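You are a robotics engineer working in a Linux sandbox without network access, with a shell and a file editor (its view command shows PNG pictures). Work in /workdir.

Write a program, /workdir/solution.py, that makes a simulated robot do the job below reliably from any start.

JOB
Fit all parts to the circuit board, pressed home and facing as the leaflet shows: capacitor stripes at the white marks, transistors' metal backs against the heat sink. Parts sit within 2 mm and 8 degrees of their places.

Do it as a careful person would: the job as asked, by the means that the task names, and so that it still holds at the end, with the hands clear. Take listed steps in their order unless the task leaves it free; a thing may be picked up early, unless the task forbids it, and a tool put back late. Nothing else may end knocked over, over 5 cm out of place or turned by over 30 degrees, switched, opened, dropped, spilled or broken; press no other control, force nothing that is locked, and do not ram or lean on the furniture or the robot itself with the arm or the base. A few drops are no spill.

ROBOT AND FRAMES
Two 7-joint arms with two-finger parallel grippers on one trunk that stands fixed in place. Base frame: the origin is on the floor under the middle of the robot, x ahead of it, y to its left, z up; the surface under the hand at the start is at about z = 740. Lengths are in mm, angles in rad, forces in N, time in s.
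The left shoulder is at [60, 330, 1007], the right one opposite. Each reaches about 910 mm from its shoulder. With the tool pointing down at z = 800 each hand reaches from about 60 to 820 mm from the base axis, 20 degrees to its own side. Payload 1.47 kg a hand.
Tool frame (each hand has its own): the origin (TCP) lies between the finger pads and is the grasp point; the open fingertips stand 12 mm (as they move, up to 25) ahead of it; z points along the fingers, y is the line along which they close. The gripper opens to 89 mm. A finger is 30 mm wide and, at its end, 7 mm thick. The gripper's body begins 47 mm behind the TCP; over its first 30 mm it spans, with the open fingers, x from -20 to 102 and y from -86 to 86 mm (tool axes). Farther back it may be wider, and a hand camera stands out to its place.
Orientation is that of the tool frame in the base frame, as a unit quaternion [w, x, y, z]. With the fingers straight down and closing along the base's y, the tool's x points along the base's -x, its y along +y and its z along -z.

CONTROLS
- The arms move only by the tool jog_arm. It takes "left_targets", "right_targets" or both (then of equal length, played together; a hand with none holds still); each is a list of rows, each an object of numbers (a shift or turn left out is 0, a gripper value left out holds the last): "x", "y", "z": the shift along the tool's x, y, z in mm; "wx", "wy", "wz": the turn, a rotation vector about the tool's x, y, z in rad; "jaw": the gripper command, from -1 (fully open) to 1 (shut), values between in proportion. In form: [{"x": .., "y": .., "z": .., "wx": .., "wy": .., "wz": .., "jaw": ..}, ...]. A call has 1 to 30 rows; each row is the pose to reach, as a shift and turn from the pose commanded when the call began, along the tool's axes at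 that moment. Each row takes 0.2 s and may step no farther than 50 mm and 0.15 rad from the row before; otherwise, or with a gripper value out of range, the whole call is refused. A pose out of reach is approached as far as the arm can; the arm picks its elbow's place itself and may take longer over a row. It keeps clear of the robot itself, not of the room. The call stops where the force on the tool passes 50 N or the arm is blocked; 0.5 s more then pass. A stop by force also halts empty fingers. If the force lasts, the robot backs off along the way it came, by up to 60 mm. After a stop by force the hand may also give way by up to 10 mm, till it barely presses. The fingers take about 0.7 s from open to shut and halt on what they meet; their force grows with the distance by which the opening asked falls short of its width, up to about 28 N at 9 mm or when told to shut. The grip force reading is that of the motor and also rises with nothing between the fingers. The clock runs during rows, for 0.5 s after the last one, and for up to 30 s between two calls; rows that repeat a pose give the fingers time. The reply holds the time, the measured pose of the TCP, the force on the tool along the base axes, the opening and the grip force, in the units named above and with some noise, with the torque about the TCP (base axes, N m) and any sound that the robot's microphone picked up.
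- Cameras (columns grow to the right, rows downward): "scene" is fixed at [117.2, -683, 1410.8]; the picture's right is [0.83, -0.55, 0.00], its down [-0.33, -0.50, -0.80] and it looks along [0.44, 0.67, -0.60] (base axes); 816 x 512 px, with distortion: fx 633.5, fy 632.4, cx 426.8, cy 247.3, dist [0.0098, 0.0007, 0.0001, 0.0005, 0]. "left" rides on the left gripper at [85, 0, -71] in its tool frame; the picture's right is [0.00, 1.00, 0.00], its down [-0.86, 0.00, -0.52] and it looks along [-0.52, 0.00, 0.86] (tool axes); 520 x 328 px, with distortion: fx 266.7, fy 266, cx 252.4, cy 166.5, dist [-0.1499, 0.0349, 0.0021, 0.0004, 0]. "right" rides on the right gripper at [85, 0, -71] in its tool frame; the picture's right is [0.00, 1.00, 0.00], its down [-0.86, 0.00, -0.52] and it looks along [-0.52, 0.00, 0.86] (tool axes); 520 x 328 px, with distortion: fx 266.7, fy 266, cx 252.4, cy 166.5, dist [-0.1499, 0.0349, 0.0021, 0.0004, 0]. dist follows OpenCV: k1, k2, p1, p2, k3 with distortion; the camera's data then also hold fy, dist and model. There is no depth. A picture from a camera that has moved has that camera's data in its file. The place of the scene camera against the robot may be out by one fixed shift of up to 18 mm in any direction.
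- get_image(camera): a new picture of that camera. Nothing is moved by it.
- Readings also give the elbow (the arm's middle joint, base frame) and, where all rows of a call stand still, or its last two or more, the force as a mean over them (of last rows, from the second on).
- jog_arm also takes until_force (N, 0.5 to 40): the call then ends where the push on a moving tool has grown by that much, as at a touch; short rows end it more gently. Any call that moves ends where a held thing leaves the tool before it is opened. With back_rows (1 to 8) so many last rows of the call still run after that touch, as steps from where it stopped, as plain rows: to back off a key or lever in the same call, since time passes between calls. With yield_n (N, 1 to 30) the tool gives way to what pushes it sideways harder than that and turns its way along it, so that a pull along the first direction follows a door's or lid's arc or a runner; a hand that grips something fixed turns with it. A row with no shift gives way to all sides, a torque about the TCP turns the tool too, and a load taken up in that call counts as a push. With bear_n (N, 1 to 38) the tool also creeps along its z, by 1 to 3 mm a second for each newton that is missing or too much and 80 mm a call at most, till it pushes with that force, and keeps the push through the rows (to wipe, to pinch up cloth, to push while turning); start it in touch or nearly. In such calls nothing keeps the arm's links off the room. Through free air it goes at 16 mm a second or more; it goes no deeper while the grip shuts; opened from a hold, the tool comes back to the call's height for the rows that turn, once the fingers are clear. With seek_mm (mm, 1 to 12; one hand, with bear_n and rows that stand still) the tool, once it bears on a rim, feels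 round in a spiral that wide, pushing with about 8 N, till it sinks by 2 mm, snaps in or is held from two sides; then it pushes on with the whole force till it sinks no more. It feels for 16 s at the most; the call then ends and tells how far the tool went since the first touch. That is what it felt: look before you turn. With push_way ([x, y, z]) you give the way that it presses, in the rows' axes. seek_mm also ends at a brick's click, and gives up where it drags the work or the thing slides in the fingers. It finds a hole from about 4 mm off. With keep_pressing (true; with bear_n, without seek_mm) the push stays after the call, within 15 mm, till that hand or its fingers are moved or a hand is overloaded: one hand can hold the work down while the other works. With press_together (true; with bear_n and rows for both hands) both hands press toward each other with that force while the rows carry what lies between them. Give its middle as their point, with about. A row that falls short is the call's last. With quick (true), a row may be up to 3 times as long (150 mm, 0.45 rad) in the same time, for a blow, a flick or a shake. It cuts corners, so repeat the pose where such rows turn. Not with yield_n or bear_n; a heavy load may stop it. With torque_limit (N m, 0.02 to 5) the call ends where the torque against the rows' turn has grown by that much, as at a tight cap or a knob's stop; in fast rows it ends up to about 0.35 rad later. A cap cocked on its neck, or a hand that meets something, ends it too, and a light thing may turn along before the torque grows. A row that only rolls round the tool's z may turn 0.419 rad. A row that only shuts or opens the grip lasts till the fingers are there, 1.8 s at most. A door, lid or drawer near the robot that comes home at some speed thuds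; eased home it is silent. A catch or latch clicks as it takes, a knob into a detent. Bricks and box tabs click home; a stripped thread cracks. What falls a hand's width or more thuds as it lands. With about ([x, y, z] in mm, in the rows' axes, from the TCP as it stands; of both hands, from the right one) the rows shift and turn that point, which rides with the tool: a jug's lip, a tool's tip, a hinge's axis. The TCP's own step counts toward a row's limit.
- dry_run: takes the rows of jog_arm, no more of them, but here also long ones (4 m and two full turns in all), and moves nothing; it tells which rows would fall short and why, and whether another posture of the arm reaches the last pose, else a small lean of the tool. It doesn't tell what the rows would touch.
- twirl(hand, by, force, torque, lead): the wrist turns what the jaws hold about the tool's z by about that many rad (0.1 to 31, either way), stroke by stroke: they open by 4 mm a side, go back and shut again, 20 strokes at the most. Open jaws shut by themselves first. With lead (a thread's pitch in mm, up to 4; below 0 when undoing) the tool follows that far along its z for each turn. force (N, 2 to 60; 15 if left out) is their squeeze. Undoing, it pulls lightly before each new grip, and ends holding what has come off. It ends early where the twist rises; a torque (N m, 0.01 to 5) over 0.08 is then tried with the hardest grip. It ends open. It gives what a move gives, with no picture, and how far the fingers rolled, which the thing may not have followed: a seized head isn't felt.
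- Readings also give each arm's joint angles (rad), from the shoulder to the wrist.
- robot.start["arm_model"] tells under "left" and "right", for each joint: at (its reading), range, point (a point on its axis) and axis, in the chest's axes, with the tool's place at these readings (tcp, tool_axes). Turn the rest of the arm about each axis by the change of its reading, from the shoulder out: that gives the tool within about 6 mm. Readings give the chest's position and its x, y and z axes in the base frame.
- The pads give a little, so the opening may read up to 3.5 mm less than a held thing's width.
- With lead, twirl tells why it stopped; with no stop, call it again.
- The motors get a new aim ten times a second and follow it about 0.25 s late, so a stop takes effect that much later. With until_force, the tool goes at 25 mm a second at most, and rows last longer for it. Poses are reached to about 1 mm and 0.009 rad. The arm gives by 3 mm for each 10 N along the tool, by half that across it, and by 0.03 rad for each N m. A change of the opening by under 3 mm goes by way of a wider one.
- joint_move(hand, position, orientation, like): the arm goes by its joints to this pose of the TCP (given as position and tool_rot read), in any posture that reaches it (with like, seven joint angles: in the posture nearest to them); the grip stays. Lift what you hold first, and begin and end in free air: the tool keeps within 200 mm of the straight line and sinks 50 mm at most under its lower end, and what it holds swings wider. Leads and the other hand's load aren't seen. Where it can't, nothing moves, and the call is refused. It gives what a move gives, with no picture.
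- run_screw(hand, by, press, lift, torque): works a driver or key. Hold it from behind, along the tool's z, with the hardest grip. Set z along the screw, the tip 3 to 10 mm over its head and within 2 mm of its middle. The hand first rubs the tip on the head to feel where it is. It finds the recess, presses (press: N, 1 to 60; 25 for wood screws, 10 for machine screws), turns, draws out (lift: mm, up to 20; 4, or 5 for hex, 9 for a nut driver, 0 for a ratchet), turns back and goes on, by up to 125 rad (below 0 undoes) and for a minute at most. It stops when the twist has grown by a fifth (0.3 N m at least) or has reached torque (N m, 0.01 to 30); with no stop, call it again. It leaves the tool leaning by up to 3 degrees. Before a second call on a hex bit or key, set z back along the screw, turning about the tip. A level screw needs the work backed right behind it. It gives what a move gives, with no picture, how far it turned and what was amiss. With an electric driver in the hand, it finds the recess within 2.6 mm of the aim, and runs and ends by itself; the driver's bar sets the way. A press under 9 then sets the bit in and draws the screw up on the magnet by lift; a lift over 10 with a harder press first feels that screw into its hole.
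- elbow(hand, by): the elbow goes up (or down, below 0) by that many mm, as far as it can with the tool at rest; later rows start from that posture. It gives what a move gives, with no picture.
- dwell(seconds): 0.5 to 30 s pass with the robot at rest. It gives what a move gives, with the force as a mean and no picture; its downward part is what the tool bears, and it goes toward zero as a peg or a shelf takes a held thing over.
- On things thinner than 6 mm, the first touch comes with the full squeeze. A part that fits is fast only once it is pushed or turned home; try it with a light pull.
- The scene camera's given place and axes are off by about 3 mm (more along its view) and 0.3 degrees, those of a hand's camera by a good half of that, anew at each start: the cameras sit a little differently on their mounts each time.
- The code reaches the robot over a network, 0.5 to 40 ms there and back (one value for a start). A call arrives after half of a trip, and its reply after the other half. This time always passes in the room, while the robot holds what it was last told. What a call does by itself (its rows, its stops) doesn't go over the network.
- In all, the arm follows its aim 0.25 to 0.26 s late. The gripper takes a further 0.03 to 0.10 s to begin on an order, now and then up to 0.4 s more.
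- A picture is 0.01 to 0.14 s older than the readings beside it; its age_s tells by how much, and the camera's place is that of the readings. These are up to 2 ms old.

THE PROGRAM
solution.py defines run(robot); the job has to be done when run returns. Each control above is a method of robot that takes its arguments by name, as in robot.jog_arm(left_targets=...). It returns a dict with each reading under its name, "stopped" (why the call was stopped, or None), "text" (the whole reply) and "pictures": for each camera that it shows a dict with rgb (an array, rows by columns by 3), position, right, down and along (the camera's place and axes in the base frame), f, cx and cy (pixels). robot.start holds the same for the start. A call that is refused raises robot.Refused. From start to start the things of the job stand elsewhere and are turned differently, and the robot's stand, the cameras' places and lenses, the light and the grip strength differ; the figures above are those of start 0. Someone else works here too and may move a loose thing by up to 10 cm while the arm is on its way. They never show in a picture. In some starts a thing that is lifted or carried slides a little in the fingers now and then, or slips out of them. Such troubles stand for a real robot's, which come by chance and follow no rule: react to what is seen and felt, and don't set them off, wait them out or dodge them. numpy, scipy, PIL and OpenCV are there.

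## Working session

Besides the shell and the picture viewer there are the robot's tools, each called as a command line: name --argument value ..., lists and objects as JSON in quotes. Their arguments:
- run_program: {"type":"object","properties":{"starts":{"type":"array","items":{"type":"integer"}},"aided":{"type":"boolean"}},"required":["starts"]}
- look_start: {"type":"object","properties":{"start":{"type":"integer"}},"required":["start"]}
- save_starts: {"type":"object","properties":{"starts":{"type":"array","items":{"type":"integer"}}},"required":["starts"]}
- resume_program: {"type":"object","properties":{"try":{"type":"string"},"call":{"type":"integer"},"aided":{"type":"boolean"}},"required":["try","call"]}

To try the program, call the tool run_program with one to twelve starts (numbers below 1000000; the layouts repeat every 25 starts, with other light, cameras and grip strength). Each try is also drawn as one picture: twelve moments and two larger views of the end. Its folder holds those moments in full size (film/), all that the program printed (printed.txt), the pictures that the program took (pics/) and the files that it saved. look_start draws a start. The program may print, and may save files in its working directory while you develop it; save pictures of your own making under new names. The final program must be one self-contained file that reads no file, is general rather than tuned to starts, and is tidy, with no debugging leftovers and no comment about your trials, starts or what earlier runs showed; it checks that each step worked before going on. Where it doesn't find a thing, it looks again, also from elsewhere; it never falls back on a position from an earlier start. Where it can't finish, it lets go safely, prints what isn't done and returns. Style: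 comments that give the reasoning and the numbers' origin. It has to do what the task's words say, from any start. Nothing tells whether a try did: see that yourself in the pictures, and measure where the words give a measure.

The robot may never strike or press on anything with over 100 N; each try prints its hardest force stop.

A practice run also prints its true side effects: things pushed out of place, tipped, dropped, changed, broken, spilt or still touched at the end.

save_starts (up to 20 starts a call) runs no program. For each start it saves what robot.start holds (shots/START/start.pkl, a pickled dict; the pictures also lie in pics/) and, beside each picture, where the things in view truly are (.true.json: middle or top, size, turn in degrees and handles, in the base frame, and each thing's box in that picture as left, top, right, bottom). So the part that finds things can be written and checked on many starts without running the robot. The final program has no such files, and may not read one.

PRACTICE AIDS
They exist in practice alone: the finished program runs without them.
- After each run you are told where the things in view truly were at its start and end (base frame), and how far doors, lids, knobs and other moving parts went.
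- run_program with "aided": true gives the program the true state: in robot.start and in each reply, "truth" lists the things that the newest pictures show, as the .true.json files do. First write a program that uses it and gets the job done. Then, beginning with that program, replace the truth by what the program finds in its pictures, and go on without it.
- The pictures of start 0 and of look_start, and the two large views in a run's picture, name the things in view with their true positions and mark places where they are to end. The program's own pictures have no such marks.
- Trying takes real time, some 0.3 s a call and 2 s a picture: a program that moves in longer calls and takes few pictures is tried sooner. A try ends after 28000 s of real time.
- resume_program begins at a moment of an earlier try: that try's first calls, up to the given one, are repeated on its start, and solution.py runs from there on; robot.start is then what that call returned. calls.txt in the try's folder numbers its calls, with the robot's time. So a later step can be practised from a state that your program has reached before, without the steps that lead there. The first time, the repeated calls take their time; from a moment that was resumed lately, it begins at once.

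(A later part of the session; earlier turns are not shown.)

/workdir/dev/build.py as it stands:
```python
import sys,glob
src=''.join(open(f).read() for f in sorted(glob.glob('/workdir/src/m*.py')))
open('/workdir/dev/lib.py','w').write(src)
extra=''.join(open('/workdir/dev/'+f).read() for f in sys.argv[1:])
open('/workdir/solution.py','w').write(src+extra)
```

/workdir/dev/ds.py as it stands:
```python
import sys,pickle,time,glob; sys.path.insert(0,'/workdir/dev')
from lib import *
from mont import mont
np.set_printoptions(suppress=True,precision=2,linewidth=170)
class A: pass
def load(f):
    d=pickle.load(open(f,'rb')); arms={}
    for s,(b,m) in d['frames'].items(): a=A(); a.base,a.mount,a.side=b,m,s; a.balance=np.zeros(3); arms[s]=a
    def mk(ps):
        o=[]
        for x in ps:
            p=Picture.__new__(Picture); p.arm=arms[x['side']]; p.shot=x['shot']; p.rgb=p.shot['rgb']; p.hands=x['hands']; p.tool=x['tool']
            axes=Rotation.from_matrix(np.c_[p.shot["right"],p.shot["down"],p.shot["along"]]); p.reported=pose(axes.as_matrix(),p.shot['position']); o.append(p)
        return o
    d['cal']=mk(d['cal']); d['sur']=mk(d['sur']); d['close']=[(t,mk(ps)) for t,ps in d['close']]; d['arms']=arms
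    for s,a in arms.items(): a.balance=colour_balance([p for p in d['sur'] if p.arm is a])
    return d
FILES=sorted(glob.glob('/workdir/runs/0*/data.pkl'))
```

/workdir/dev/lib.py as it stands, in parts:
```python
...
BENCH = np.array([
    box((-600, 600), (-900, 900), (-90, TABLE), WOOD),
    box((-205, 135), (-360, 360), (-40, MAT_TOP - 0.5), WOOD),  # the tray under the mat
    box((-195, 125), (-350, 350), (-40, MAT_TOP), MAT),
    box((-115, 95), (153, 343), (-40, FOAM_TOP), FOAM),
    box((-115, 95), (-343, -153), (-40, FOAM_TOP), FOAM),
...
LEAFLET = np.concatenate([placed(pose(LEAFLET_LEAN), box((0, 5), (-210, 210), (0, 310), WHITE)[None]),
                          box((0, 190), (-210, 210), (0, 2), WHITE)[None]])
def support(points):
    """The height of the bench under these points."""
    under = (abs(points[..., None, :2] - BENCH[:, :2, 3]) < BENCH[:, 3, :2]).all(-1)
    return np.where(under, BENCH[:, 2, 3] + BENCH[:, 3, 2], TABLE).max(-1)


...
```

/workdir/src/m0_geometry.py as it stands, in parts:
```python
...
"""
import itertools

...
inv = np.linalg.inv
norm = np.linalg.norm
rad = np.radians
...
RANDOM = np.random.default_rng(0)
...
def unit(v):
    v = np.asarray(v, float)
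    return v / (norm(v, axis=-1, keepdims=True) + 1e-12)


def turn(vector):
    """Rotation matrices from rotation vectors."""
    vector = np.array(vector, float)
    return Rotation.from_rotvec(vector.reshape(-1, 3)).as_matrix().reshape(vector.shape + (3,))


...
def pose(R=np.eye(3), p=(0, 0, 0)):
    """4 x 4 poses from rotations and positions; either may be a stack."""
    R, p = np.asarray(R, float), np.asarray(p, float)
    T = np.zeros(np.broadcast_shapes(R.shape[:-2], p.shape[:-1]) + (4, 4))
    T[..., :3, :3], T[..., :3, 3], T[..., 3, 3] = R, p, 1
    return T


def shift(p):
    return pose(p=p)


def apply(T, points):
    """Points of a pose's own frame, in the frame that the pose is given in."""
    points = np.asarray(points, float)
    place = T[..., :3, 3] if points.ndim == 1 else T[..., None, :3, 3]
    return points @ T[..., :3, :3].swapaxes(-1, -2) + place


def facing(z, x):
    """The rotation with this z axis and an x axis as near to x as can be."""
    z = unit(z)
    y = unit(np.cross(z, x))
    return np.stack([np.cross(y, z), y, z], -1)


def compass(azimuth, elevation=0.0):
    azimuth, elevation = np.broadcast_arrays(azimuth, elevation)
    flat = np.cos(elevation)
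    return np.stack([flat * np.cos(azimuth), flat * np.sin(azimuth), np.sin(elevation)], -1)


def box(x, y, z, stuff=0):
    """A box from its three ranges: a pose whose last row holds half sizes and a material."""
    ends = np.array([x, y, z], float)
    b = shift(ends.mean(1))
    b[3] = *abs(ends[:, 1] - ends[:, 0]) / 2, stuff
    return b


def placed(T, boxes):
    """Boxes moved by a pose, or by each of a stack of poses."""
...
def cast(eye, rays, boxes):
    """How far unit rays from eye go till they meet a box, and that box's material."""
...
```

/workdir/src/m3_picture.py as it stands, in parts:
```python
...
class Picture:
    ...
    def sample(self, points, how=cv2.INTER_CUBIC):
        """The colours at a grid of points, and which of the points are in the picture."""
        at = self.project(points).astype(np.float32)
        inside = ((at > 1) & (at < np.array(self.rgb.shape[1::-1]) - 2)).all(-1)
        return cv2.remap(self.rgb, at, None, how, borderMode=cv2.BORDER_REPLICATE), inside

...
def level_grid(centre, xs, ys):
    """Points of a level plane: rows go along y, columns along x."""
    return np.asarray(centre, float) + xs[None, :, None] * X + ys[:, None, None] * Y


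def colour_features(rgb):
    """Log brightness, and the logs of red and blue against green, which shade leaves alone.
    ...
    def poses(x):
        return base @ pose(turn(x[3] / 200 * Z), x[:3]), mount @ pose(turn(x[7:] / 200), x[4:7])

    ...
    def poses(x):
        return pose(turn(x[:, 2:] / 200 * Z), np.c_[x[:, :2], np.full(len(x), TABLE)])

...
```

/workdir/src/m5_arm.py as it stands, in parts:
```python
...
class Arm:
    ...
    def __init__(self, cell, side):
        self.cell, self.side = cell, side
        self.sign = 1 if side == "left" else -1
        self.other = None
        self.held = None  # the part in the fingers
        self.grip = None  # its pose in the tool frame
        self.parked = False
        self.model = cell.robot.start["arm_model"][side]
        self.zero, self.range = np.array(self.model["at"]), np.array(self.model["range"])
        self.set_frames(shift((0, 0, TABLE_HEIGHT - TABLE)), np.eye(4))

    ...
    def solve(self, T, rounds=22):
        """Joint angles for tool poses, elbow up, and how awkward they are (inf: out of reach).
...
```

View /workdir/v/a.png

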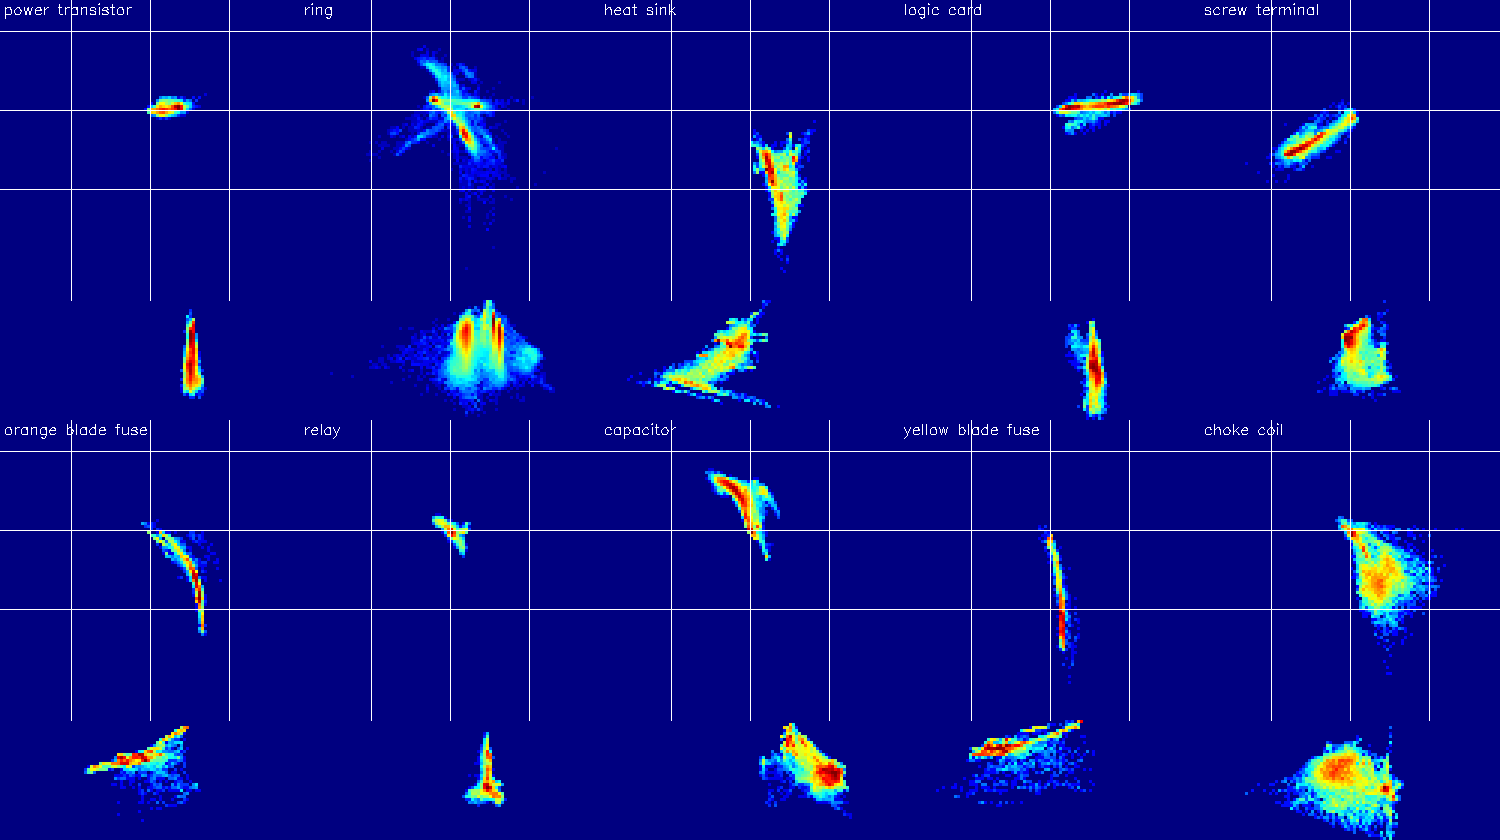

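View /workdir/v/b.png

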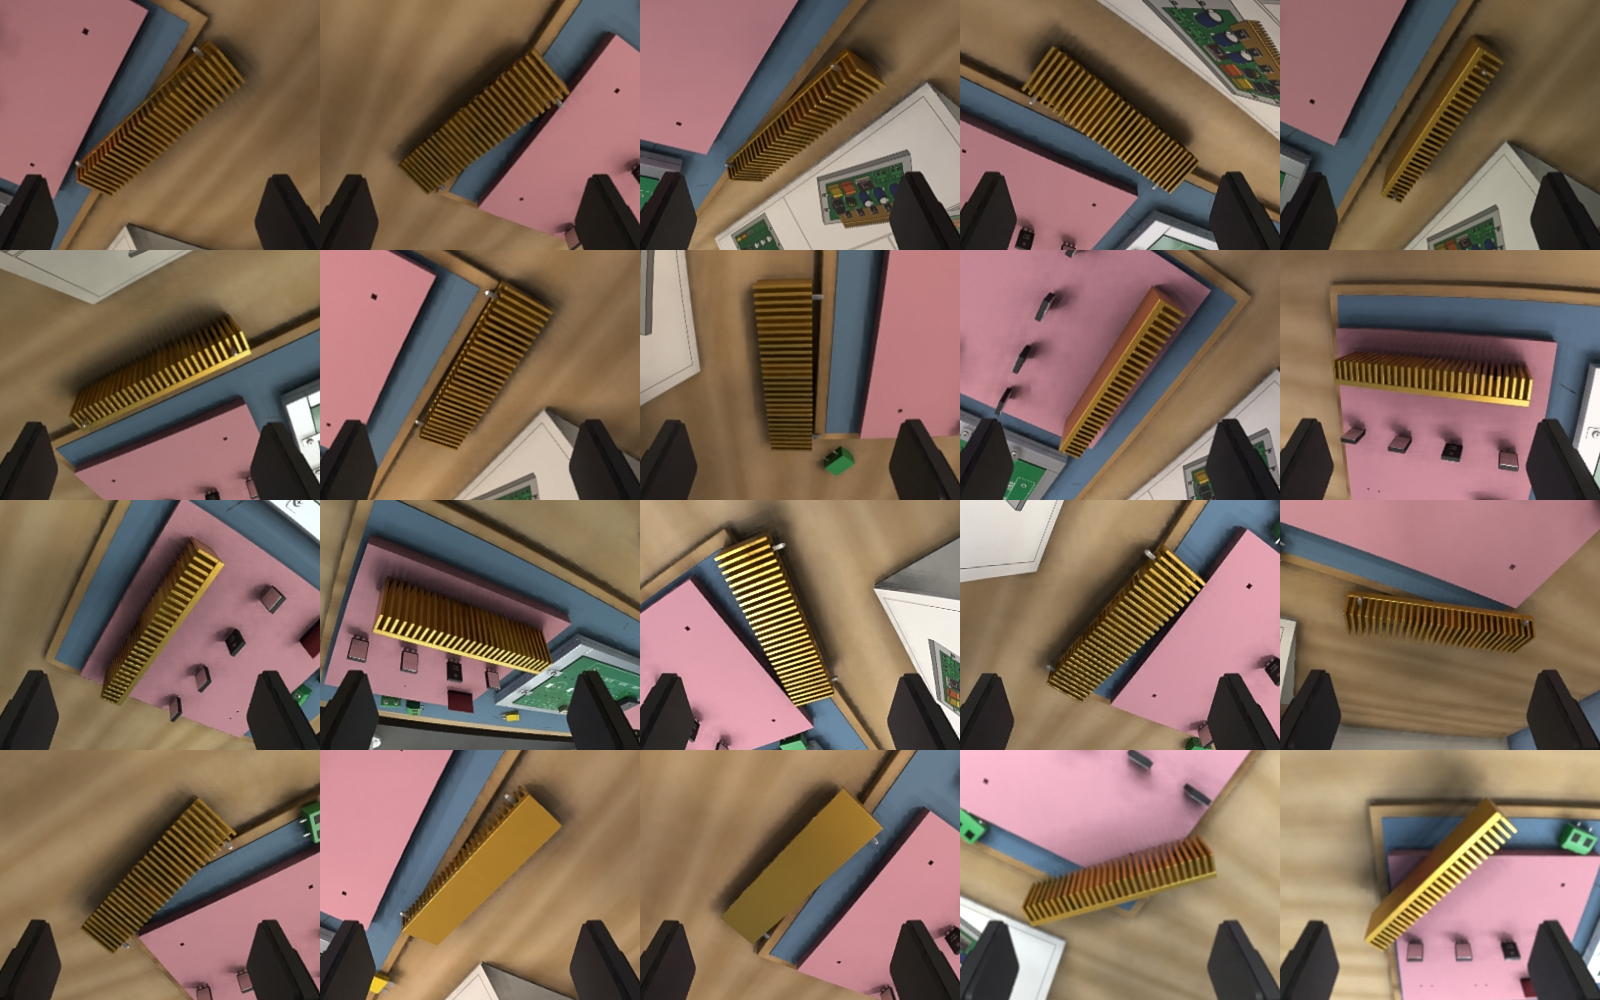

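```bash
cd /workdir/src; cat > m2_parts.py <<'E'


# ---------------------------------------------------------------- the parts
# A part's frame has its origin where it meets the board (or its socket), and the board's
# axes when it faces as the leaflet shows.

class Prism:
    """A convex outline (anticlockwise, in the two axes after axis) drawn out along axis."""

    def __init__(self, outline, axis, span, stuff, faces=True):
        self.stuff, self.has_faces = stuff, faces
        low, high = (np.roll(np.c_[np.full(len(outline), s), outline], axis, 1) for s in span)
        n = len(outline)
        self.corners = np.r_[low, high]
        self.faces = [np.array([low[k - 1], low[k], high[k], high[k - 1]]) for k in range(n)] + [low[::-1], high]
        self.normals = np.array([unit(np.cross(f[1] - f[0], f[2] - f[1])) for f in self.faces])
        self.offsets = np.array([f[0] @ m for f, m in zip(self.faces, self.normals)])
        m = self.normals
        self.edges = [e for k in range(n) for e in ((low[k - 1], low[k], m[k], m[n]),
                                                    (high[k - 1], high[k], m[k], m[n + 1]),
                                                    (low[k], high[k], m[k], m[(k + 1) % n]))]

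    def depth(self, points):
        """How deep points lie inside."""
        return (self.offsets - points @ self.normals.T).min(-1)


def block(x, y, z, stuff, faces=True):
    return Prism([(x[0], y[0]), (x[1], y[0]), (x[1], y[1]), (x[0], y[1])], 2, z, stuff, faces)


def rod(centre, radius, axis, span, stuff, sides=24):
    return Prism(centre + radius * compass(np.arange(sides) * 2 * np.pi / sides)[:, :2], axis, span, stuff)


def about(middle, size):
    return middle - size / 2, middle + size / 2


def pins(ys, length, thick=1.1, wide=1.1, top=0):
    return [block(about(0, thick), about(y, wide), (-length, top), METAL) for y in ys]


def even_fractions(n):
    """n points spread evenly over the unit square (the R2 sequence)."""
    return (0.5 + np.arange(n)[:, None] * [0.7548776662, 0.5698402910]) % 1


AROUND = compass(2.399963 * np.arange(200), np.arcsin(np.linspace(-0.995, 0.995, 200)))  # even directions
CUBE_TURNS = Rotation.create_group("O").as_matrix()
HALF_TURNS = np.array([np.eye(3), turn(np.pi * X), turn(np.pi * Y), turn(np.pi * Z)])


class Kind:
    """A kind of part: its looks, its bulk, where the pads may take it and where it belongs.

    boxes: its bulk. holds: (closing axis, width, box of the part that the pads may press on).
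    lookalikes: turns about its middle that leave the outline much the same.
    either_way: it may also be fitted turned by half a turn.
    """

    def __init__(self, name, prisms, boxes, holds, homes, lookalikes, either_way=False, spacing=1.0):
        self.name, self.prisms, self.boxes, self.holds = name, prisms, np.array(boxes), holds
        self.homes = [shift(p) for p in homes]
        self.ways = [np.eye(4), pose(turn(np.pi * Z))] if either_way else [np.eye(4)]
        self.stuff = prisms[0].stuff
        self.boxes[:, 3, 3] = self.stuff
        self.corners = np.concatenate([p.corners for p in prisms])
        self.pin_length, self.height = -self.corners[:, 2].min(), self.corners[:, 2].max()
        self.middle = self.boxes[0, :3, 3]
        self.radius = norm(self.corners - self.middle, axis=1).max()
        self.lookalikes = shift(self.middle) @ pose(lookalikes) @ shift(-self.middle)
        self.materials = sorted({p.stuff for p in prisms})
        self.sample_faces(spacing)
        self.sample_edges(1.3 * spacing)

    def buried(self, points, own, depth):
        return np.any([p.depth(points) > depth for p in self.prisms if p is not own and p.has_faces]
                      + [np.zeros(len(points), bool)], 0)

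    def sample_faces(self, spacing):
        """Points spread over the outer surface, and a few of them for quick searches."""
        rows = []
        for prism in (p for p in self.prisms if p.has_faces):
            for face, normal in zip(prism.faces, prism.normals):
                a, b = face[1:-1] - face[0], face[2:] - face[0]
                areas = np.cumsum(norm(np.cross(a, b), axis=1)) / 2
                n = int(np.ceil(areas[-1] / spacing ** 2))
                k = np.searchsorted(areas, (np.arange(n) + 0.5) / n * areas[-1])
                f = even_fractions(n)
                f = np.where(f.sum(1, keepdims=True) > 1, 1 - f, f)
                points = face[0] + f[:, :1] * a[k] + f[:, 1:] * b[k]
                points = points[~self.buried(points + 0.02 * normal, prism, 0)]
                rest = *normal, areas[-1] / n, self.materials.index(prism.stuff)
                rows.append(np.c_[points, np.tile(rest, (len(points), 1))])
        rows = np.concatenate(rows)
        self.points, self.normals, self.areas, self.layers = rows[:, :3], rows[:, 3:6], rows[:, 6], rows[:, 7].astype(int)
        total = np.cumsum(self.areas)
        self.few = np.searchsorted(total, (np.arange(360) + 0.5) / 360 * total[-1])
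        self.few_areas = np.float32([np.maximum(self.normals[self.few] @ d, 0) * total[-1] / 360
                                     * ~self.hidden(self.points[self.few], 200 * d) for d in AROUND])

    def sample_edges(self, spacing):
        """Points on the edges: place, direction, the two faces' normals and the length they stand for."""
        rows = []
        for prism in self.prisms:
            own = []
            for a, b, m1, m2 in prism.edges:
                n = int(np.ceil(norm(b - a) / spacing))
                own += [np.r_[a + (k + 0.5) / n * (b - a), unit(b - a), m1, m2, norm(b - a) / n]
                        for k in range(n) if norm(b - a) > 0.7]
            own = np.array(own)
            # An edge that runs over another prism is buried just outside both of its faces.
            sunk = self.buried(own[:, :3] + 0.02 * (own[:, 6:9] + own[:, 9:12]), prism, 0)
            rows.append(own[~sunk])
        self.edges = np.concatenate(rows)

    def hidden(self, points, eye):
        """Which of its points the part itself hides from an eye (all in its own frame)."""
        hidden = np.zeros(len(points), bool)
        for prism in (p for p in self.prisms if p.has_faces and np.ptp(p.corners, axis=0).min() > 1.2):
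            start = prism.normals @ points.T - prism.offsets[:, None] + 0.15
            end = (prism.normals @ eye - prism.offsets + 0.15)[:, None]
            t = start / (start - end + 1e-9)
            enter = np.where(start > 0, np.where(end < 0, t, 2), 0).max(0)
            hidden |= enter < np.where((start <= 0) & (end > 0), t, 1).min(0)
        return hidden


def flat_holds(bulk, axes):
    return [(np.eye(3)[k], 2 * bulk[3, k], bulk) for k in axes]


def transistor():
    body = (-2.5, 2.5), (-8, 8), (5, 26)
    prisms = [block(*body, BLACK), block((2, 2.6), (-6.8, 6.8), (6.5, 24.5), METAL)] + pins((-5.45, 0, 5.45), 7, 0.6, 1.2, 5)
    return Kind("transistor", prisms, [box(*body), box((-0.5, 0.5), (-6, 6), (-7, 5))], flat_holds(box(*body), (0, 1)),
                [(38.35, y, 0) for y in (54, 18, -18, -54)], HALF_TURNS, spacing=0.7)


def heat_sink():
    body = (-10, 10), (-75, 75), (0, 40)
    fins = [block((-6, 10), about(y, 2), (0, 40), GOLD, faces=False) for y in np.linspace(-74, 74, 29)[1:-1]]
    return Kind("heat sink", [block(*body, GOLD)] + pins((-64, 64), 6, 2.6, 2.6) + fins,
                [box(*body)] + [box((-1.5, 1.5), about(y, 3), (-6, 0)) for y in (-64, 64)],
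                flat_holds(box(*body), (0, 2)), [(52, 0, 0)], HALF_TURNS, spacing=2.0)


def capacitor():
    stripe = 12.6 * compass(rad(np.linspace(60, 120, 5)))[:, :2]
    prisms = [rod((0, 0), 12.5, 2, (0, 32), BLUE), rod((0, 0), 10.5, 2, (31.5, 32.1), METAL),
              Prism(stripe, 2, (0.5, 31), WHITE), block((-4, 4), (8, 13), (31.5, 32.5), WHITE)] + pins((-5, 5), 6)
    # Three slabs stand for the round can.
    slabs = [placed(pose(turn(rad(a) * Z)), box((-12.5, 12.5), (-6, 6), (0, 32))[None])[0] for a in (0, 60, 120)]
    holds = [(compass(a), 25, placed(pose(turn(a * Z)), box((-12.5, 12.5), (-2, 2), (1, 31))[None])[0])
             for a in rad(np.arange(0, 180, 15))]
    spins = turn(rad(np.arange(0, 360, 20))[:, None] * Z)
    return Kind("capacitor", prisms, slabs + [box((-0.7, 0.7), (-5.7, 5.7), (-6, 0))], holds,
                [(-2, y, 0) for y in (80, 40, 0)], np.r_[spins, turn(np.pi * X) @ spins])


def relay():
    body = (-14, 14), (-14, 14), (0, 25)
    blades = [block(about(8, 0.8), about(0, 6.3), (-9, 0), METAL)] + [
        block(about(x, 6.3), about(y, 0.8), (-9, 0), METAL) for x, y in ((-1.2, 8.5), (-1.2, -8.5), (-7.5, 0))]
    text = [block((0.8, 4.6), (-7.5, 7.5), (24.5, 25.05), PRINT), block((-4.6, -0.8), (-10.5, 10.5), (24.5, 25.05), PRINT)]
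    return Kind("relay", [block(*body, BLACK)] + blades + text, [box(*body), box((-11, 8.5), (-9, 9), (-9, 0))],
                flat_holds(box(*body), (0, 1)), [(-2, -82, 10.5)], CUBE_TURNS)


def choke():
    foot = (-8, 8), (-13, 13), (0, 2.5)
    prisms = [rod((0, 15.7), 13.0, 0, (-4.5, 4.5), COPPER), rod((0, 15.7), 11, 0, (-6.3, 6.3), COPPER),
              block(*foot, BLACK)] + pins((-8, 8), 6, 1.3, 1.3)
    ring = [placed(pose(turn(rad(a) * X), 15.7 * Z), box((-6.5, 6.5), (-13, 13), (-6.2, 6.2))[None])[0] for a in (0, 60, 120)]
    holds = [(X, 13, box((-6.5, 6.5), (-9, 9), (8, 27))), (Y, 26, box((-6.5, 6.5), (-13, 13), (0, 17)))]
    return Kind("choke", prisms, ring + [box(*foot), box((-0.7, 0.7), (-8.7, 8.7), (-6, 0))], holds,
                [(-2, -40, 0)], turn(rad(np.arange(0, 360, 30))[:, None] * X), either_way=True)


def terminal():
    body = (-7, 7), (-13, 13), (0, 18)
    prisms = ([Prism([(0, -7), (11, -7), (18, -4), (18, 7), (0, 7)], 1, (-13, 13), GREEN)] + pins((-6.5, 6.5), 6, 1.2, 1.2)
              + [block((-7.1, -6.5), about(y, 7), (2.5, 9.5), BLACK) for y in (-6.5, 6.5)]
              + [rod((1.5, y), 3, 2, (17.5, 19), METAL, 12) for y in (-6.5, 6.5)])
    holds = [(X, 14, box((-7, 7), (-13, 13), (0, 11))), (Y, 26, box((-6, 7), (-13, 13), (0, 18)))]
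    return Kind("terminal", prisms, [box(*body), box((-0.7, 0.7), (-7.2, 7.2), (-6, 0))], holds,
                [(-52, y, 0) for y in (84, 48)], CUBE_TURNS[abs(CUBE_TURNS[:, 1, 1]) > 0.5])


def fuse(name, stuff, y):
    body = (-4.3, 4.3), (-14.5, 14.5), (0, 21)
    prisms = ([block((-3.6, 3.6), (-14.5, 14.5), (0, 18), stuff), block((-4.4, 4.4), (-14.5, 14.5), (18, 21), stuff)]
              + pins((-8.25, 8.25), 9, 0.8, 8))
    return Kind(name, prisms, [box(*body), box((-0.5, 0.5), (-12.3, 12.3), (-9, 0))], flat_holds(box(*body), (0, 1)),
                [(-50, y, 10.5)], CUBE_TURNS[CUBE_TURNS[:, 0, 0] > 0.5], either_way=True)


def logic_card():
    sheet = (-0.8, 0.8), (-18, 18), (0, 26)
    header, chip = ((-2.5, 2.5), (-17, 17), (0, 3)), ((-3.3, -0.5), (-7, 7), (7, 19))
    tabs = [block((-0.8, 0.8), y, (-7, 0), METAL) for y in ((-15, -6.2), (-1.1, 15))]
    return Kind("logic card", [block(*sheet, RED), block(*header, BLACK), block(*chip, BLACK)] + tabs,
                [box(*sheet), box(*header), box(*chip), box((-0.8, 0.8), (-15, 15), (-7, 0))],
                flat_holds(box(*sheet), (0, 1)), [(-50, 2, 8.5)], HALF_TURNS)


def kinds_in_order():
    """The kinds of parts in the order of the leaflet's steps."""
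    return [transistor(), heat_sink(), capacitor(), relay(), choke(), terminal(),
            fuse("yellow fuse", YELLOW, -83), fuse("orange fuse", ORANGE, -44), logic_card()]


class Part:
    """One part, where it was last seen."""

    def __init__(self, kind, T):
        self.kind, self.pose = kind, T
        self.home = None  # its place on the board, once it is fitted

    @property
    def middle(self):
        return apply(self.pose, self.kind.middle)

    def boxes(self):
        return placed(self.pose, self.kind.boxes)
E
cat > m4_fit.py <<'E'


# ---------------------------------------------------------------- fitting models to pictures

# Each material's colours, as rows of: share, the three colour features, the spread in
# brightness and the spread in the other two.
COLOURS = {
    UNKNOWN: [(0.6, 4.8, 0.03, -0.03, 0.5, 0.1), (0.4, 4.4, 0, -0.1, 0.8, 0.7)],
    WOOD: [(0.7, 4.8, 0.22, -0.37, 0.25, 0.07), (0.3, 4.2, 0.28, -0.5, 0.4, 0.09)],
    MAT: [(0.7, 4.8, -0.2, 0.13, 0.2, 0.06), (0.3, 4.2, -0.2, 0.13, 0.4, 0.08)],
    FOAM: [(0.7, 5.05, 0.34, 0.05, 0.2, 0.06), (0.3, 4.4, 0.38, 0.05, 0.4, 0.1)],
    PCB: [(0.7, 4.3, -0.62, -0.43, 0.3, 0.12), (0.3, 4.8, -0.25, -0.2, 0.4, 0.15)],
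    BLACK: [(0.8, 3.6, 0.03, 0, 0.3, 0.1), (0.2, 4.3, 0.03, 0, 0.4, 0.06)],
    METAL: [(0.6, 5, 0.03, -0.03, 0.4, 0.08), (0.4, 4.6, 0.1, -0.1, 0.5, 0.2)],
    WHITE: [(1, 4.9, 0.03, -0.03, 0.35, 0.09)],
    BLUE: [(0.6, 4, -0.2, 0.55, 0.3, 0.13), (0.2, 4.3, -0.05, 0.3, 0.4, 0.1), (0.2, 3.9, 0.1, 0.45, 0.3, 0.12)],
    GREEN: [(0.7, 4.4, -0.7, -0.5, 0.35, 0.13), (0.3, 4.6, -0.4, -0.3, 0.4, 0.12)],
    RED: [(0.6, 3.9, 0.95, 0.12, 0.35, 0.13), (0.4, 4.3, 0.6, 0.07, 0.4, 0.13)],
    YELLOW: [(0.6, 4.7, 0.16, -1.2, 0.3, 0.2), (0.4, 5, 0.12, -0.7, 0.3, 0.12)],
    ORANGE: [(0.6, 4.6, 0.65, -0.9, 0.3, 0.2), (0.4, 4.9, 0.52, -0.5, 0.3, 0.12)],
    COPPER: [(0.7, 4.2, 0.4, -0.75, 0.45, 0.22), (0.3, 3.7, 0.65, -0.6, 0.45, 0.25)],
    GOLD: [(0.5, 3.6, 0.4, -1.25, 0.5, 0.25), (0.5, 4.5, 0.3, -0.8, 0.4, 0.14)],
    PRINT: [(0.5, 4.8, 0.02, 0, 0.35, 0.06), (0.5, 4.1, 0.02, 0, 0.35, 0.06)],
    FINGER: [(1, 3.7, 0.02, 0, 0.35, 0.08)],
}
COLOUR_LOW, COLOUR_STEP, COLOUR_BINS = np.array([2.3, -1.6, -2.4]), np.array([0.15, 0.05, 0.05]), (23, 68, 76)


def colour_tables():
    """For each material, how likely each bin of colour features is."""
    f = COLOUR_LOW + COLOUR_STEP * (np.indices(COLOUR_BINS).reshape(3, -1).T + 0.5)
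    tables = np.zeros((len(COLOURS), len(f)), np.float32)
    for stuff, rows in COLOURS.items():
        for share, *mean, shade, hue in rows:
            tables[stuff] += share / (shade * hue ** 2) * np.exp(-(((f - mean) / (shade, hue, hue)) ** 2).sum(1) / 2)
    return tables


LIKELIHOOD = colour_tables()
ANY_BACKGROUND = LIKELIHOOD[[UNKNOWN, WOOD, MAT, FOAM]].mean(0) + 0.01


class View:
    """A picture round one place, as an ideal camera aimed at it would see it.

    boxes are the known things, which hide a part or are its background. Poses are reckoned
    in frame; for a part in the fingers that is the holder's tool frame.
    """

    def __init__(self, picture, centre, radius, boxes, frame=np.eye(4), zoom=1.25, other_arm=False):
        eye = picture.eye
        camera = pose(facing(centre - eye[:3, 3], eye[:3, 0]), eye[:3, 3])
        self.focal = zoom * picture.shot["f"]
        self.half = int(self.focal * min(1.0, radius / norm(centre - eye[:3, 3])))
        steps = np.arange(-self.half, self.half + 1) / self.focal
        rays = unit(level_grid(Z, steps, steps))
        directions = rays @ camera[:3, :3].T
        rgb, inside = picture.sample(eye[:3, 3] + directions)
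        reach, stuff = cast(eye[:3, 3], directions.reshape(-1, 3), [*picture.hands, *boxes])
        self.depth = np.float32(np.minimum(reach.reshape(inside.shape), 1e4) * rays[..., 2] * inside)
        self.nearest = cv2.erode(self.depth, np.ones((5, 5), np.uint8))
        self.rgb = cv2.GaussianBlur(np.float32(rgb), (0, 0), 0.6)
        bins = ((colour_features(rgb) - picture.arm.balance - COLOUR_LOW) / COLOUR_STEP).astype(int)
        self.bins = np.ravel_multi_index(bins.reshape(-1, 3).T, COLOUR_BINS, mode="clip")
        self.background = 0.75 * LIKELIHOOD[stuff, self.bins] + 0.25 * ANY_BACKGROUND[self.bins]
        self.camera = inv(frame) @ camera
        # How an error between the two arms' frames would move this camera.
        self.drift = frame[:3, :3].T * other_arm
        self.cache = {}

    def evidence(self, kind):
        """Per material and pixel, the log odds of the part against the background (about -3 to 3)."""
        if kind not in self.cache:
            own = LIKELIHOOD[kind.materials][:, self.bins]
            self.cache[kind] = np.log(own / (self.background + 0.05 * own.sum(0)) + 0.04)
        return self.cache[kind]

    def project(self, points, T):
        """Columns, rows and depths of a part's points, for a pose or a stack of poses."""
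        M = np.float32(inv(self.camera) @ T)
        c = M[..., :3, :3] @ np.float32(points.T) + M[..., :3, 3:]
        scale = self.focal / np.maximum(c[..., 2, :], 1)
        return c[..., 0, :] * scale + self.half, c[..., 1, :] * scale + self.half, c[..., 2, :]

    def pixel(self, u, v):
        size = 2 * self.half + 1
        return np.clip(v + 0.5, 0, size - 1).astype(np.int32) * size + np.clip(u + 0.5, 0, size - 1).astype(np.int32)

    def eye_from(self, T):
        """The camera's place in the part's frame."""
        return ((self.camera[:3, 3] - T[..., :3, 3])[..., None, :] @ T[..., :3, :3])[..., 0, :]


def quick_scores(kind, T, views):
    """For a stack of poses, the colour evidence summed over the area that the part would cover."""
    total = np.zeros(len(T))
    for view, k in itertools.product(views, range(0, len(T), 400)):
        some = T[k:k + 400]
        u, v, depth = view.project(kind.points[kind.few], some)
        at = view.pixel(u, v)
        odds = view.evidence(kind).ravel()[at + kind.layers[kind.few] * view.depth.size]
        areas = kind.few_areas[((view.eye_from(some) - kind.middle) @ AROUND.T).argmax(1)]
        total[k:k + 400] += (odds * areas * (depth < view.depth.ravel()[at] + 3)).sum(1)
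    return total / len(views)


def jiggle(kind, T, by_mm, by_rad):
    """The poses, each shifted and turned about the part's middle at random."""
    middle = apply(T, kind.middle)
    spin = RANDOM.normal(0, by_rad, middle.shape)
    spin[:, [0, 2]] *= min(1, 25 / kind.radius)  # a long part's ends would swing far
    R = T[:, :3, :3] @ turn(spin)
    return pose(R, middle + RANDOM.normal(0, by_mm, middle.shape) - R @ kind.middle)


def climb(kind, T, score, schedule):
    """Improves each pose by random steps; schedule rows are (poses kept, step in mm, step in rad)."""
    value = score(T)
    for keep, by_mm, by_rad in schedule:
        order = np.argsort(-value)[:keep]
        T, value = T[order], value[order]
        trial = jiggle(kind, np.repeat(T, 16, 0), by_mm, by_rad).reshape(len(T), 16, 4, 4)
        values = score(trial.reshape(-1, 4, 4)).reshape(len(T), 16)
        better = np.flatnonzero(values.max(1) > value)
        T[better], value[better] = trial[better, values[better].argmax(1)], values[better].max(1)
    order = np.argsort(-value)
    return T[order], value[order]


def difference(kind, A, B):
    """How far the part's corners lie apart at most between two poses that look different."""
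    return min(norm(apply(A, kind.corners) - apply(B @ W, kind.corners), axis=1).max() for W in kind.ways)


def visible_edges(kind, T, view):
    """The rows of kind.edges that show in a view: outlines, and creases of over 20 degrees."""
    eye = view.eye_from(T)
    e = kind.edges
    to = eye - e[:, :3]
    a, b = (to * e[:, 6:9]).sum(1) > 0, (to * e[:, 9:12]).sum(1) > 0
    e = e[(a != b) | (a & b & ((e[:, 6:9] * e[:, 9:12]).sum(1) < 0.94))]
    u, v, depth = view.project(e[:, :3], T)
    e = e[depth < view.nearest.ravel()[view.pixel(u, v)] + 2.5]
    return e[~kind.hidden(e[:, :3], eye)]


def match_edges(edges, T, view, reach):
    """Looks across each edge for a step in colour within reach pixels.

    Returns the points, the way across, how far that way the step lies (mm), how clear it
    is (0 to 1) and the size of a pixel there.
    """
    points = apply(T, edges[:, :3])
    across = unit(np.cross(edges[:, 3:6] @ T[:3, :3].T, points - view.camera[:3, 3]))
    flat = (across @ view.camera[:3, :3])[:, :2]
    n = unit(flat)
    u, v, depth = view.project(edges[:, :3], T)
    d = np.arange(-reach - 1.5, reach + 1.51, 0.5)
    line = sum(cv2.remap(view.rgb, np.float32(u[:, None] + d * n[:, :1] - s * n[:, 1:]),
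                         np.float32(v[:, None] + d * n[:, 1:] + s * n[:, :1]), cv2.INTER_LINEAR,
                         borderMode=cv2.BORDER_REPLICATE) for s in (-1, 0, 1)) / 3
    step = norm(line[:, 4:] - line[:, :-4], axis=2)
    contrast = (step / (norm(line[:, 4:] + line[:, :-4], axis=2) / 2 + 60))[:, 1:-1]
    before, here, after = step[:, :-2], step[:, 1:-1], step[:, 2:]
    offset = d[3:-3] + 0.25 * (after - before) / np.maximum(2 * here - before - after, 1e-6)
    clear = contrast ** 2 / (contrast ** 2 + 0.1 ** 2) * (here >= before) * (here > after)
    k = np.arange(len(edges)), (clear * np.exp(-(d[3:-3] / reach) ** 2)).argmax(1)
    size = depth / view.focal * norm(flat, axis=1)
    return points, across, np.clip(offset[k], -reach - 1, reach + 1) * size, clear[k], size


def refine(kind, T, views, reaches=(4, 3, 3, 2, 2, 2), prior=None):
    """Moves a pose till the model's edges lie on the pictures' edges.

    The unknowns are a shift, a turn about the middle, and an offset between the arms' frames,
    which is seen where the holder has turned between pictures. prior(T) may add weighted
    errors that should be 0. Returns the pose and the views, moved by that offset.
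    """
    views, drift = [copy.copy(v) for v in views], np.zeros(3)
    for k, reach in enumerate(reaches):
        if k % 3 == 0:
            edges = [visible_edges(kind, T, v) for v in views]
        middle = apply(T, kind.middle)

        def moved(x):
            return shift(middle + x[:3]) @ pose(turn(x[3:6])) @ shift(-middle) @ T

        H = np.diag([0.3] * 3 + [30.0] * 3 + [1.0] * 3)  # damping; the arms' frames agree to about 1 mm
        g = np.r_[np.zeros(6), -drift]
        for view, e in zip(views, edges):
            if len(e):
                points, across, miss, clear, size = match_edges(e, T, view, reach)
                J = np.c_[across, np.cross(points - middle, across), -across @ view.drift]
                w = 1.5 * e[:, 12] * clear / (1 + (miss / (0.4 * reach * size)) ** 2)
                H += J.T @ (J * w[:, None])
                g += J.T @ (w * miss)
        if prior:
            r = prior(T)
            J = np.array([(prior(moved(1e-4 * e)) - r) / 1e-4 for e in np.eye(9)]).T
            H, g = H + J.T @ J, g - J.T @ r
        x = np.linalg.solve(H, g)
        T, drift = moved(x), drift + x[6:]
        for view in views:
            view.camera = shift(view.drift @ x[6:]) @ view.camera
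    return T, views


class Fit:
    """A pose and how well the pictures bear it out.

    colour: the mean log odds over the area in sight. outline: the share of edges that are found.
    """

    def __init__(self, kind, T, views):
        self.pose, self.views = T, views
        odds, area, found, length = np.zeros((4, len(views)))
        for i, view in enumerate(views):
            eye = view.eye_from(T)
            w = kind.areas * (unit(eye - kind.points) * kind.normals).sum(1)
            u, v, depth = view.project(kind.points, T)
            at = view.pixel(u, v)
            k = np.flatnonzero((w > 0) & (depth < view.depth.ravel()[at] + 1.5))
            k = k[~kind.hidden(kind.points[k], eye)]
            odds[i], area[i] = view.evidence(kind)[kind.layers[k], at[k]] @ w[k], w[k].sum()
            e = visible_edges(kind, T, view)
            if len(e):
                _, _, miss, clear, size = match_edges(e, T, view, 2)
                found[i], length[i] = e[:, 12] @ (clear * np.exp(-(miss / size / 1.3) ** 2)), e[:, 12].sum()
        self.colours = odds / (area + 20)
        self.colour, self.outline = odds.sum() / (area.sum() + 20), found.sum() / (length.sum() + 10)
        self.score = (odds.sum() + 4 * (found.sum() - 0.3 * length.sum())) / len(views)


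def best_fit(kind, T, views, score, tries=5, prior=None):
    """Refines the best of these poses and of their lookalikes; the winner also tells its lead."""
    T, _ = climb(kind, T, score, [(12, 1.0, 0.06), (6, 0.7, 0.04)])
    first, _ = refine(kind, T[0], views, prior=prior)
    alike, _ = climb(kind, first @ kind.lookalikes, score, [(24, 1.0, 0.05), (12, 0.7, 0.04), (10, 0.5, 0.03)])
    starts = [first]
    for S in (alike[0], *T[:2], *alike[1:]):
        if len(starts) < tries and all(difference(kind, S, other) > 3 for other in starts):
            starts.append(S)
    fits = sorted((Fit(kind, *refine(kind, S, views, prior=prior)) for S in starts), key=lambda f: -f.score)
    best = fits[0]
    best.lead = min([best.score - f.score for f in fits if difference(kind, f.pose, best.pose) > 8] + [np.inf])
    return best


def search(kind, centre, views, spread, seeds=()):
    """Rough poses of a loose part near centre, the best first, and the measure they were judged by."""
    def score(T):
        # Bodies do not sink into the bench.
        body = apply(T, kind.points[kind.few][kind.points[kind.few, 2] > 0][::8])
        sunk = np.maximum(support(apply(T, kind.middle)) - 12 - body[..., 2].min(1), 0)
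        return quick_scores(kind, T, views) - 50 * sunk

    # Most parts rest on a face; some lean on an edge of the tray or of a foam pad.
    level = (turn(rad(np.arange(0, 90, 10))[:, None] * Z)[:, None] @ CUBE_TURNS).reshape(-1, 3, 3)
    R = np.r_[level, level, level, Rotation.random(600, RANDOM).as_matrix()]
    if kind.radius > 50:  # the heat sink does not stand on end
        R = np.tile(R[abs(R[:, 2, 1]) < 0.3], (3, 1, 1))
    T = jiggle(kind, pose(R, centre - R @ kind.middle), spread, 0.05)
    T = np.concatenate([T] + [np.repeat(S[None], 3, 0) for S in seeds])
    T, value = climb(kind, T, score, [(60, 3, 0.2), (40, 2.5, 0.15), (30, 2, 0.12), (20, 1.5, 0.1), (16, 1, 0.07)])
    return T, value, score
E
sed -i 's/^import itertools/import copy\nimport itertools/' m0_geometry.py
sed -i 's/^        self.parked = False\n        self.model/XX/' m5_arm.py
python3 - <<'E'
def sub(f,a,b):
    s=open(f).read(); assert a in s,(f,a); open(f,'w').write(s.replace(a,b,1))
sub('m5_arm.py',"        self.model = cell","        self.balance = np.zeros(3)  # its camera's colour cast\n        self.model = cell")
E
cd /workdir; python3 dev/build.py x_collect.py
cat >> dev/ds.py <<'E'
NAMES={'power transistor':'transistor','heat sink':'heat sink','capacitor':'capacitor','relay':'relay','choke coil':'choke','screw terminal':'terminal','yellow blade fuse':'yellow fuse','orange blade fuse':'orange fuse','logic card':'logic card'}
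KINDS={k.name:k for k in kinds_in_order()}
def err(kind,T,t,b0):
    c=(kind.corners.max(0)+kind.corners.min(0))/2; best=None
    for W in kind.ways:
        R=(T@W)[:3,:3]@turn(-np.pi/2*Z)
        e=(np.degrees(np.arctan2(R[1,0],R[0,0]))-t['yaw']+180)%360-180,np.degrees(np.arccos(np.clip(R[2,2],-1,1)))-t['tilt']
        if best is None or abs(e[0])<abs(best[0]): best=e
    return apply(T,c)+b0-t['centre'],np.array(best)
def overlay(kind,T,view,n=200,edges=True):
    im=(255*(np.clip(view.rgb,0,255)/255)**0.75).astype(np.uint8); s=n/im.shape[0]; im=cv2.resize(im,(n,n),interpolation=cv2.INTER_CUBIC)
    if edges:
        e=visible_edges(kind,T,view); u,v,_=view.project(e[:,:3],T)
        for a,b in zip(u,v): 
            i,j=int((a+.5)*s),int((b+.5)*s)
            if 0<=i<n and 0<=j<n: im[j,i]=(0,255,255) if kind.name in('logic card','orange fuse','choke','yellow fuse','heat sink') else (255,0,0) if kind.name=='terminal' else (0,255,0)
    return im
E
cat > dev/t_fit.py <<'E'
from ds import *
import multiprocessing as mp
only=sys.argv[1:]
def one(f):
    d=load(f); out=[]
    for n,(t,ps) in enumerate(d['close']):
        k=KINDS[NAMES[t['name']]]
        if only and not any(o in k.name for o in only) or not ps: continue
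        c=np.array(t['centre'])-d['b0']; t0=time.time()
        boxes=np.r_[BENCH,placed(d['leaflet'],LEAFLET)]
        views=[View(p,c,k.radius+14,boxes) for p in ps]
        T,val,score=search(k,c+RANDOM.normal(0,2,3),views,3); fit=best_fit(k,T,views,score)
        e=err(k,fit.pose,t,d['b0']); out.append((f,n,k.name,fit.pose,e,fit.colour,fit.outline,fit.lead,time.time()-t0,t))
    return out
with mp.Pool(2) as P: res=sum(P.map(one,FILES),[])
if not only: pickle.dump(res,open('/workdir/dev/fits.pkl','wb'))
for name in KINDS:
    r=[x for x in res if x[2]==name]
    if not r: continue
    ok=[x for x in r if norm(x[4][0])<3.5 and abs(x[4][1]).max()<8]
    print(f"{name:12s} {len(ok)}/{len(r)} dp {np.mean([x[4][0] for x in ok],0)} ±{np.std([x[4][0] for x in ok],0)} da ±{np.std([x[4][1] for x in ok],0)} colour {np.percentile([x[5] for x in ok],[0,50])} outl {np.percentile([x[6] for x in ok],[0,50])} lead {np.sort([x[7] for x in ok])[:3].round()} t {np.mean([x[8] for x in r]):.1f}")
    for x in r:
        if not any(x is y for y in ok): print('     ',x[0].split('/')[3],x[1],x[4][0].round(),x[4][1].round(),x[9]['tilt'],f'{x[5]:.2f} {x[6]:.2f} {x[7]:.0f}')
E
cd dev; export OMP_NUM_THREADS=1 OPENBLAS_NUM_THREADS=1; time python3 t_fit.py
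```

```text
transistor   17/22 dp [-0.91  0.08 -0.71] ±[1.56 0.21 0.49] da ±[1.77 1.5 ] colour [-1.05 -0.04] outl [0.42 0.5 ] lead [ 45.  80. 101.] t 0.6
      009_start0 0 [ -4.   2. -13.] [ 2. 27.] 0 -0.56 0.25 27
      009_start0 2 [-5. -0. -0.] [2. 4.] 0 0.01 0.46 175
      009_start4 1 [-7. -0. -0.] [6. 3.] 0 -0.93 0.46 10
      009_start4 2 [-5.  0. -0.] [5. 1.] 0 0.07 0.52 166
      009_start9 1 [-3. -0. -1.] [-175.    3.] 0 -0.97 0.53 31
heat sink    2/11 dp [-0.64  0.29 -2.28] ±[0.66 0.1  1.13] da ±[0.16 0.31] colour [1.3  1.35] outl [0.5  0.55] lead [ 259. 1595.] t 1.3
      009_start0 1 [-0.  3. -6.] [-178.  -46.] 104 1.63 0.46 1836
      009_start11 3 [  5.  -4. -10.] [-180.  -52.] 104 1.60 0.45 884
      009_start18 3 [ 1. -3. -5.] [-0. -2.] 180 1.77 0.40 2564
      009_start2 1 [ 1.  1. -7.] [-1.  4.] 94 1.63 0.50 724
      009_start24 2 [-1. -6. -8.] [-1.  6.] 0 1.60 0.41 97
      009_start3 2 [-6. -1. -3.] [-3. 16.] 90 1.24 0.46 48
      009_start4 0 [  3.  -2. -17.] [177. -12.] 104 1.22 0.42 185
      009_start7 1 [ 5. -1. -8.] [178. -26.] 103 2.01 0.31 2458
      009_start9 2 [-5.  2. -7.] [-2.  4.] 0 1.65 0.45 104
capacitor    17/33 dp [-0.42 -0.47 -1.37] ±[1.4  0.8  0.61] da ±[4.24 1.17] colour [1.11 1.77] outl [0.36 0.44] lead [11. 30. 90.] t 0.7
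      009_start0 8 [-4. -3. -4.] [-0. -2.] 90 2.51 0.39 101
      009_start0 9 [-6. -1. -2.] [8. 2.] 0 1.50 0.39 inf
      009_start0 12 [-6. -5. -3.] [ 9. -1.] 180 1.84 0.46 inf
      009_start11 12 [-4. -1. -2.] [-1. -3.] 180 1.64 0.45 256
      009_start18 11 [ 3.  2. -1.] [-1. -1.] 90 2.01 0.51 339
      009_start18 12 [ 5.  2. -3.] [-6. -1.] 180 1.43 0.51 295
      009_start2 11 [-2.  2. -1.] [-90.  -8.] 180 1.25 0.21 153
      009_start22 11 [ 2.  1. -2.] [-179.    1.] 90 2.36 0.43 25
      009_start3 8 [-1. -1. -1.] [ 8. -1.] 26 1.22 0.43 335
      009_start4 8 [-5. -5. -1.] [180.  -2.] 90 2.07 0.39 24
      009_start4 10 [-7. -6. -2.] [-2. -0.] 90 2.08 0.49 63
      009_start4 11 [-12.  -3.  -1.] [ 1. -1.] 38 2.06 0.50 32
      009_start8 9 [ 4.  2. -2.] [-0.  1.] 90 1.46 0.40 230
      009_start8 11 [ 4.  1. -1.] [-1. -1.] 90 1.81 0.50 358
      009_start8 12 [ 5.  3. -1.] [5. 3.] 90 2.17 0.46 45
      009_start9 11 [-4.  1. -1.] [5. 1.] 90 1.53 0.53 640
relay        3/11 dp [-0.09  0.91 -1.28] ±[1.15 0.5  0.84] da ±[3.1  3.71] colour [0.37 0.88] outl [0.33 0.39] lead [ 3. 37. 99.] t 0.7
      009_start0 7 [-2.  2. -3.] [-180.    3.] 0 1.05 0.39 3
      009_start11 10 [-4. -2. -5.] [85. 11.] 90 1.22 0.19 81
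      009_start18 7 [-0.  1. -1.] [ 9. 10.] 0 0.72 0.26 14
      009_start24 12 [-1.  0. -1.] [14. 18.] 90 1.09 0.20 16
      009_start3 9 [-3. -0. -1.] [173.  22.] 0 0.75 0.23 1
      009_start4 7 [-5.  5. -2.] [180.  14.] 0 0.85 0.36 66
      009_start7 12 [-0.  1. -1.] [-145.   24.] 90 1.28 0.21 30
      009_start8 8 [ 3. -3. -1.] [-2.  5.] 0 0.83 0.42 186
choke        6/11 dp [ 0.02 -0.5  -1.43] ±[0.88 1.17 0.3 ] da ±[3.27 2.14] colour [1.29 1.44] outl [0.35 0.41] lead [160. 171. 193.] t 0.7
      009_start0 11 [-6.  2. -3.] [-18.   4.] 93 1.77 0.29 120
      009_start11 9 [-3.  2. -2.] [ 0. -0.] 93 1.61 0.43 591
      009_start18 10 [ 4. -2. -3.] [-0. -3.] 93 1.27 0.33 211
      009_start22 12 [ 3.  1. -3.] [-2. 14.] 93 1.40 0.35 412
      009_start4 12 [-12.   1.  -4.] [4. 9.] 93 1.21 0.36 140
terminal     14/22 dp [-0.31 -0.35 -0.89] ±[0.99 0.85 0.28] da ±[0.45 0.75] colour [2.03 2.2 ] outl [0.52 0.57] lead [36. 48. 88.] t 0.6
      009_start0 4 [-3. -3. -1.] [1. 1.] 90 2.32 0.53 263
      009_start18 4 [1. 1. 1.] [-179.   30.] 90 2.11 0.34 84
      009_start2 5 [-2.  3.  1.] [ 0. 48.] 90 2.11 0.29 107
      009_start3 0 [-4. -0. -1.] [0. 4.] 90 2.54 0.55 216
      009_start4 4 [-4.  2. -0.] [-0.  0.] 90 2.13 0.57 102
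      009_start4 5 [-2.  4. -1.] [ 1. -1.] 90 2.22 0.56 304
      009_start7 2 [-3. -2. -2.] [-0. -1.] 90 2.32 0.59 308
      009_start9 0 [-3. -2. -1.] [ 0. -1.] 180 2.60 0.55 317
yellow fuse  8/11 dp [-0.68 -0.34 -1.42] ±[0.72 1.09 0.26] da ±[0.53 1.26] colour [1.06 2.12] outl [0.53 0.59] lead [488. 529. 605.] t 0.5
      009_start0 10 [-6. -4. -4.] [ 1. -1.] 87 2.32 0.44 542
      009_start22 6 [-1.  0.  1.] [ 3. 25.] 87 0.70 0.33 136
      009_start4 9 [-7.  4. -1.] [0. 1.] 87 2.09 0.60 652
orange fuse  9/11 dp [ 0.15  0.29 -1.31] ±[1.45 1.35 0.46] da ±[0.46 1.83] colour [1.12 2.08] outl [0.43 0.52] lead [366. 482. 506.] t 0.6
      009_start4 6 [-3. -5. -1.] [1. 4.] 57 2.19 0.40 513
      009_start9 12 [-4.  0. -1.] [-0. -2.] 87 1.61 0.58 545
logic card   8/11 dp [-0.9  -0.13 -1.23] ±[1.11 0.32 0.43] da ±[0.83 1.41] colour [1.07 1.3 ] outl [0.34 0.44] lead [139. 379. 395.] t 0.6
      009_start0 3 [-4. -2. -0.] [-0.  1.] 0 1.46 0.41 565
      009_start11 4 [-1. -0. -6.] [0. 0.] 0 1.49 0.43 353
      009_start4 3 [-5. -2. -3.] [0. 5.] 0 1.52 0.47 441
real	0m56.935s
user	1m37.277s
sys	0m1.694s
```

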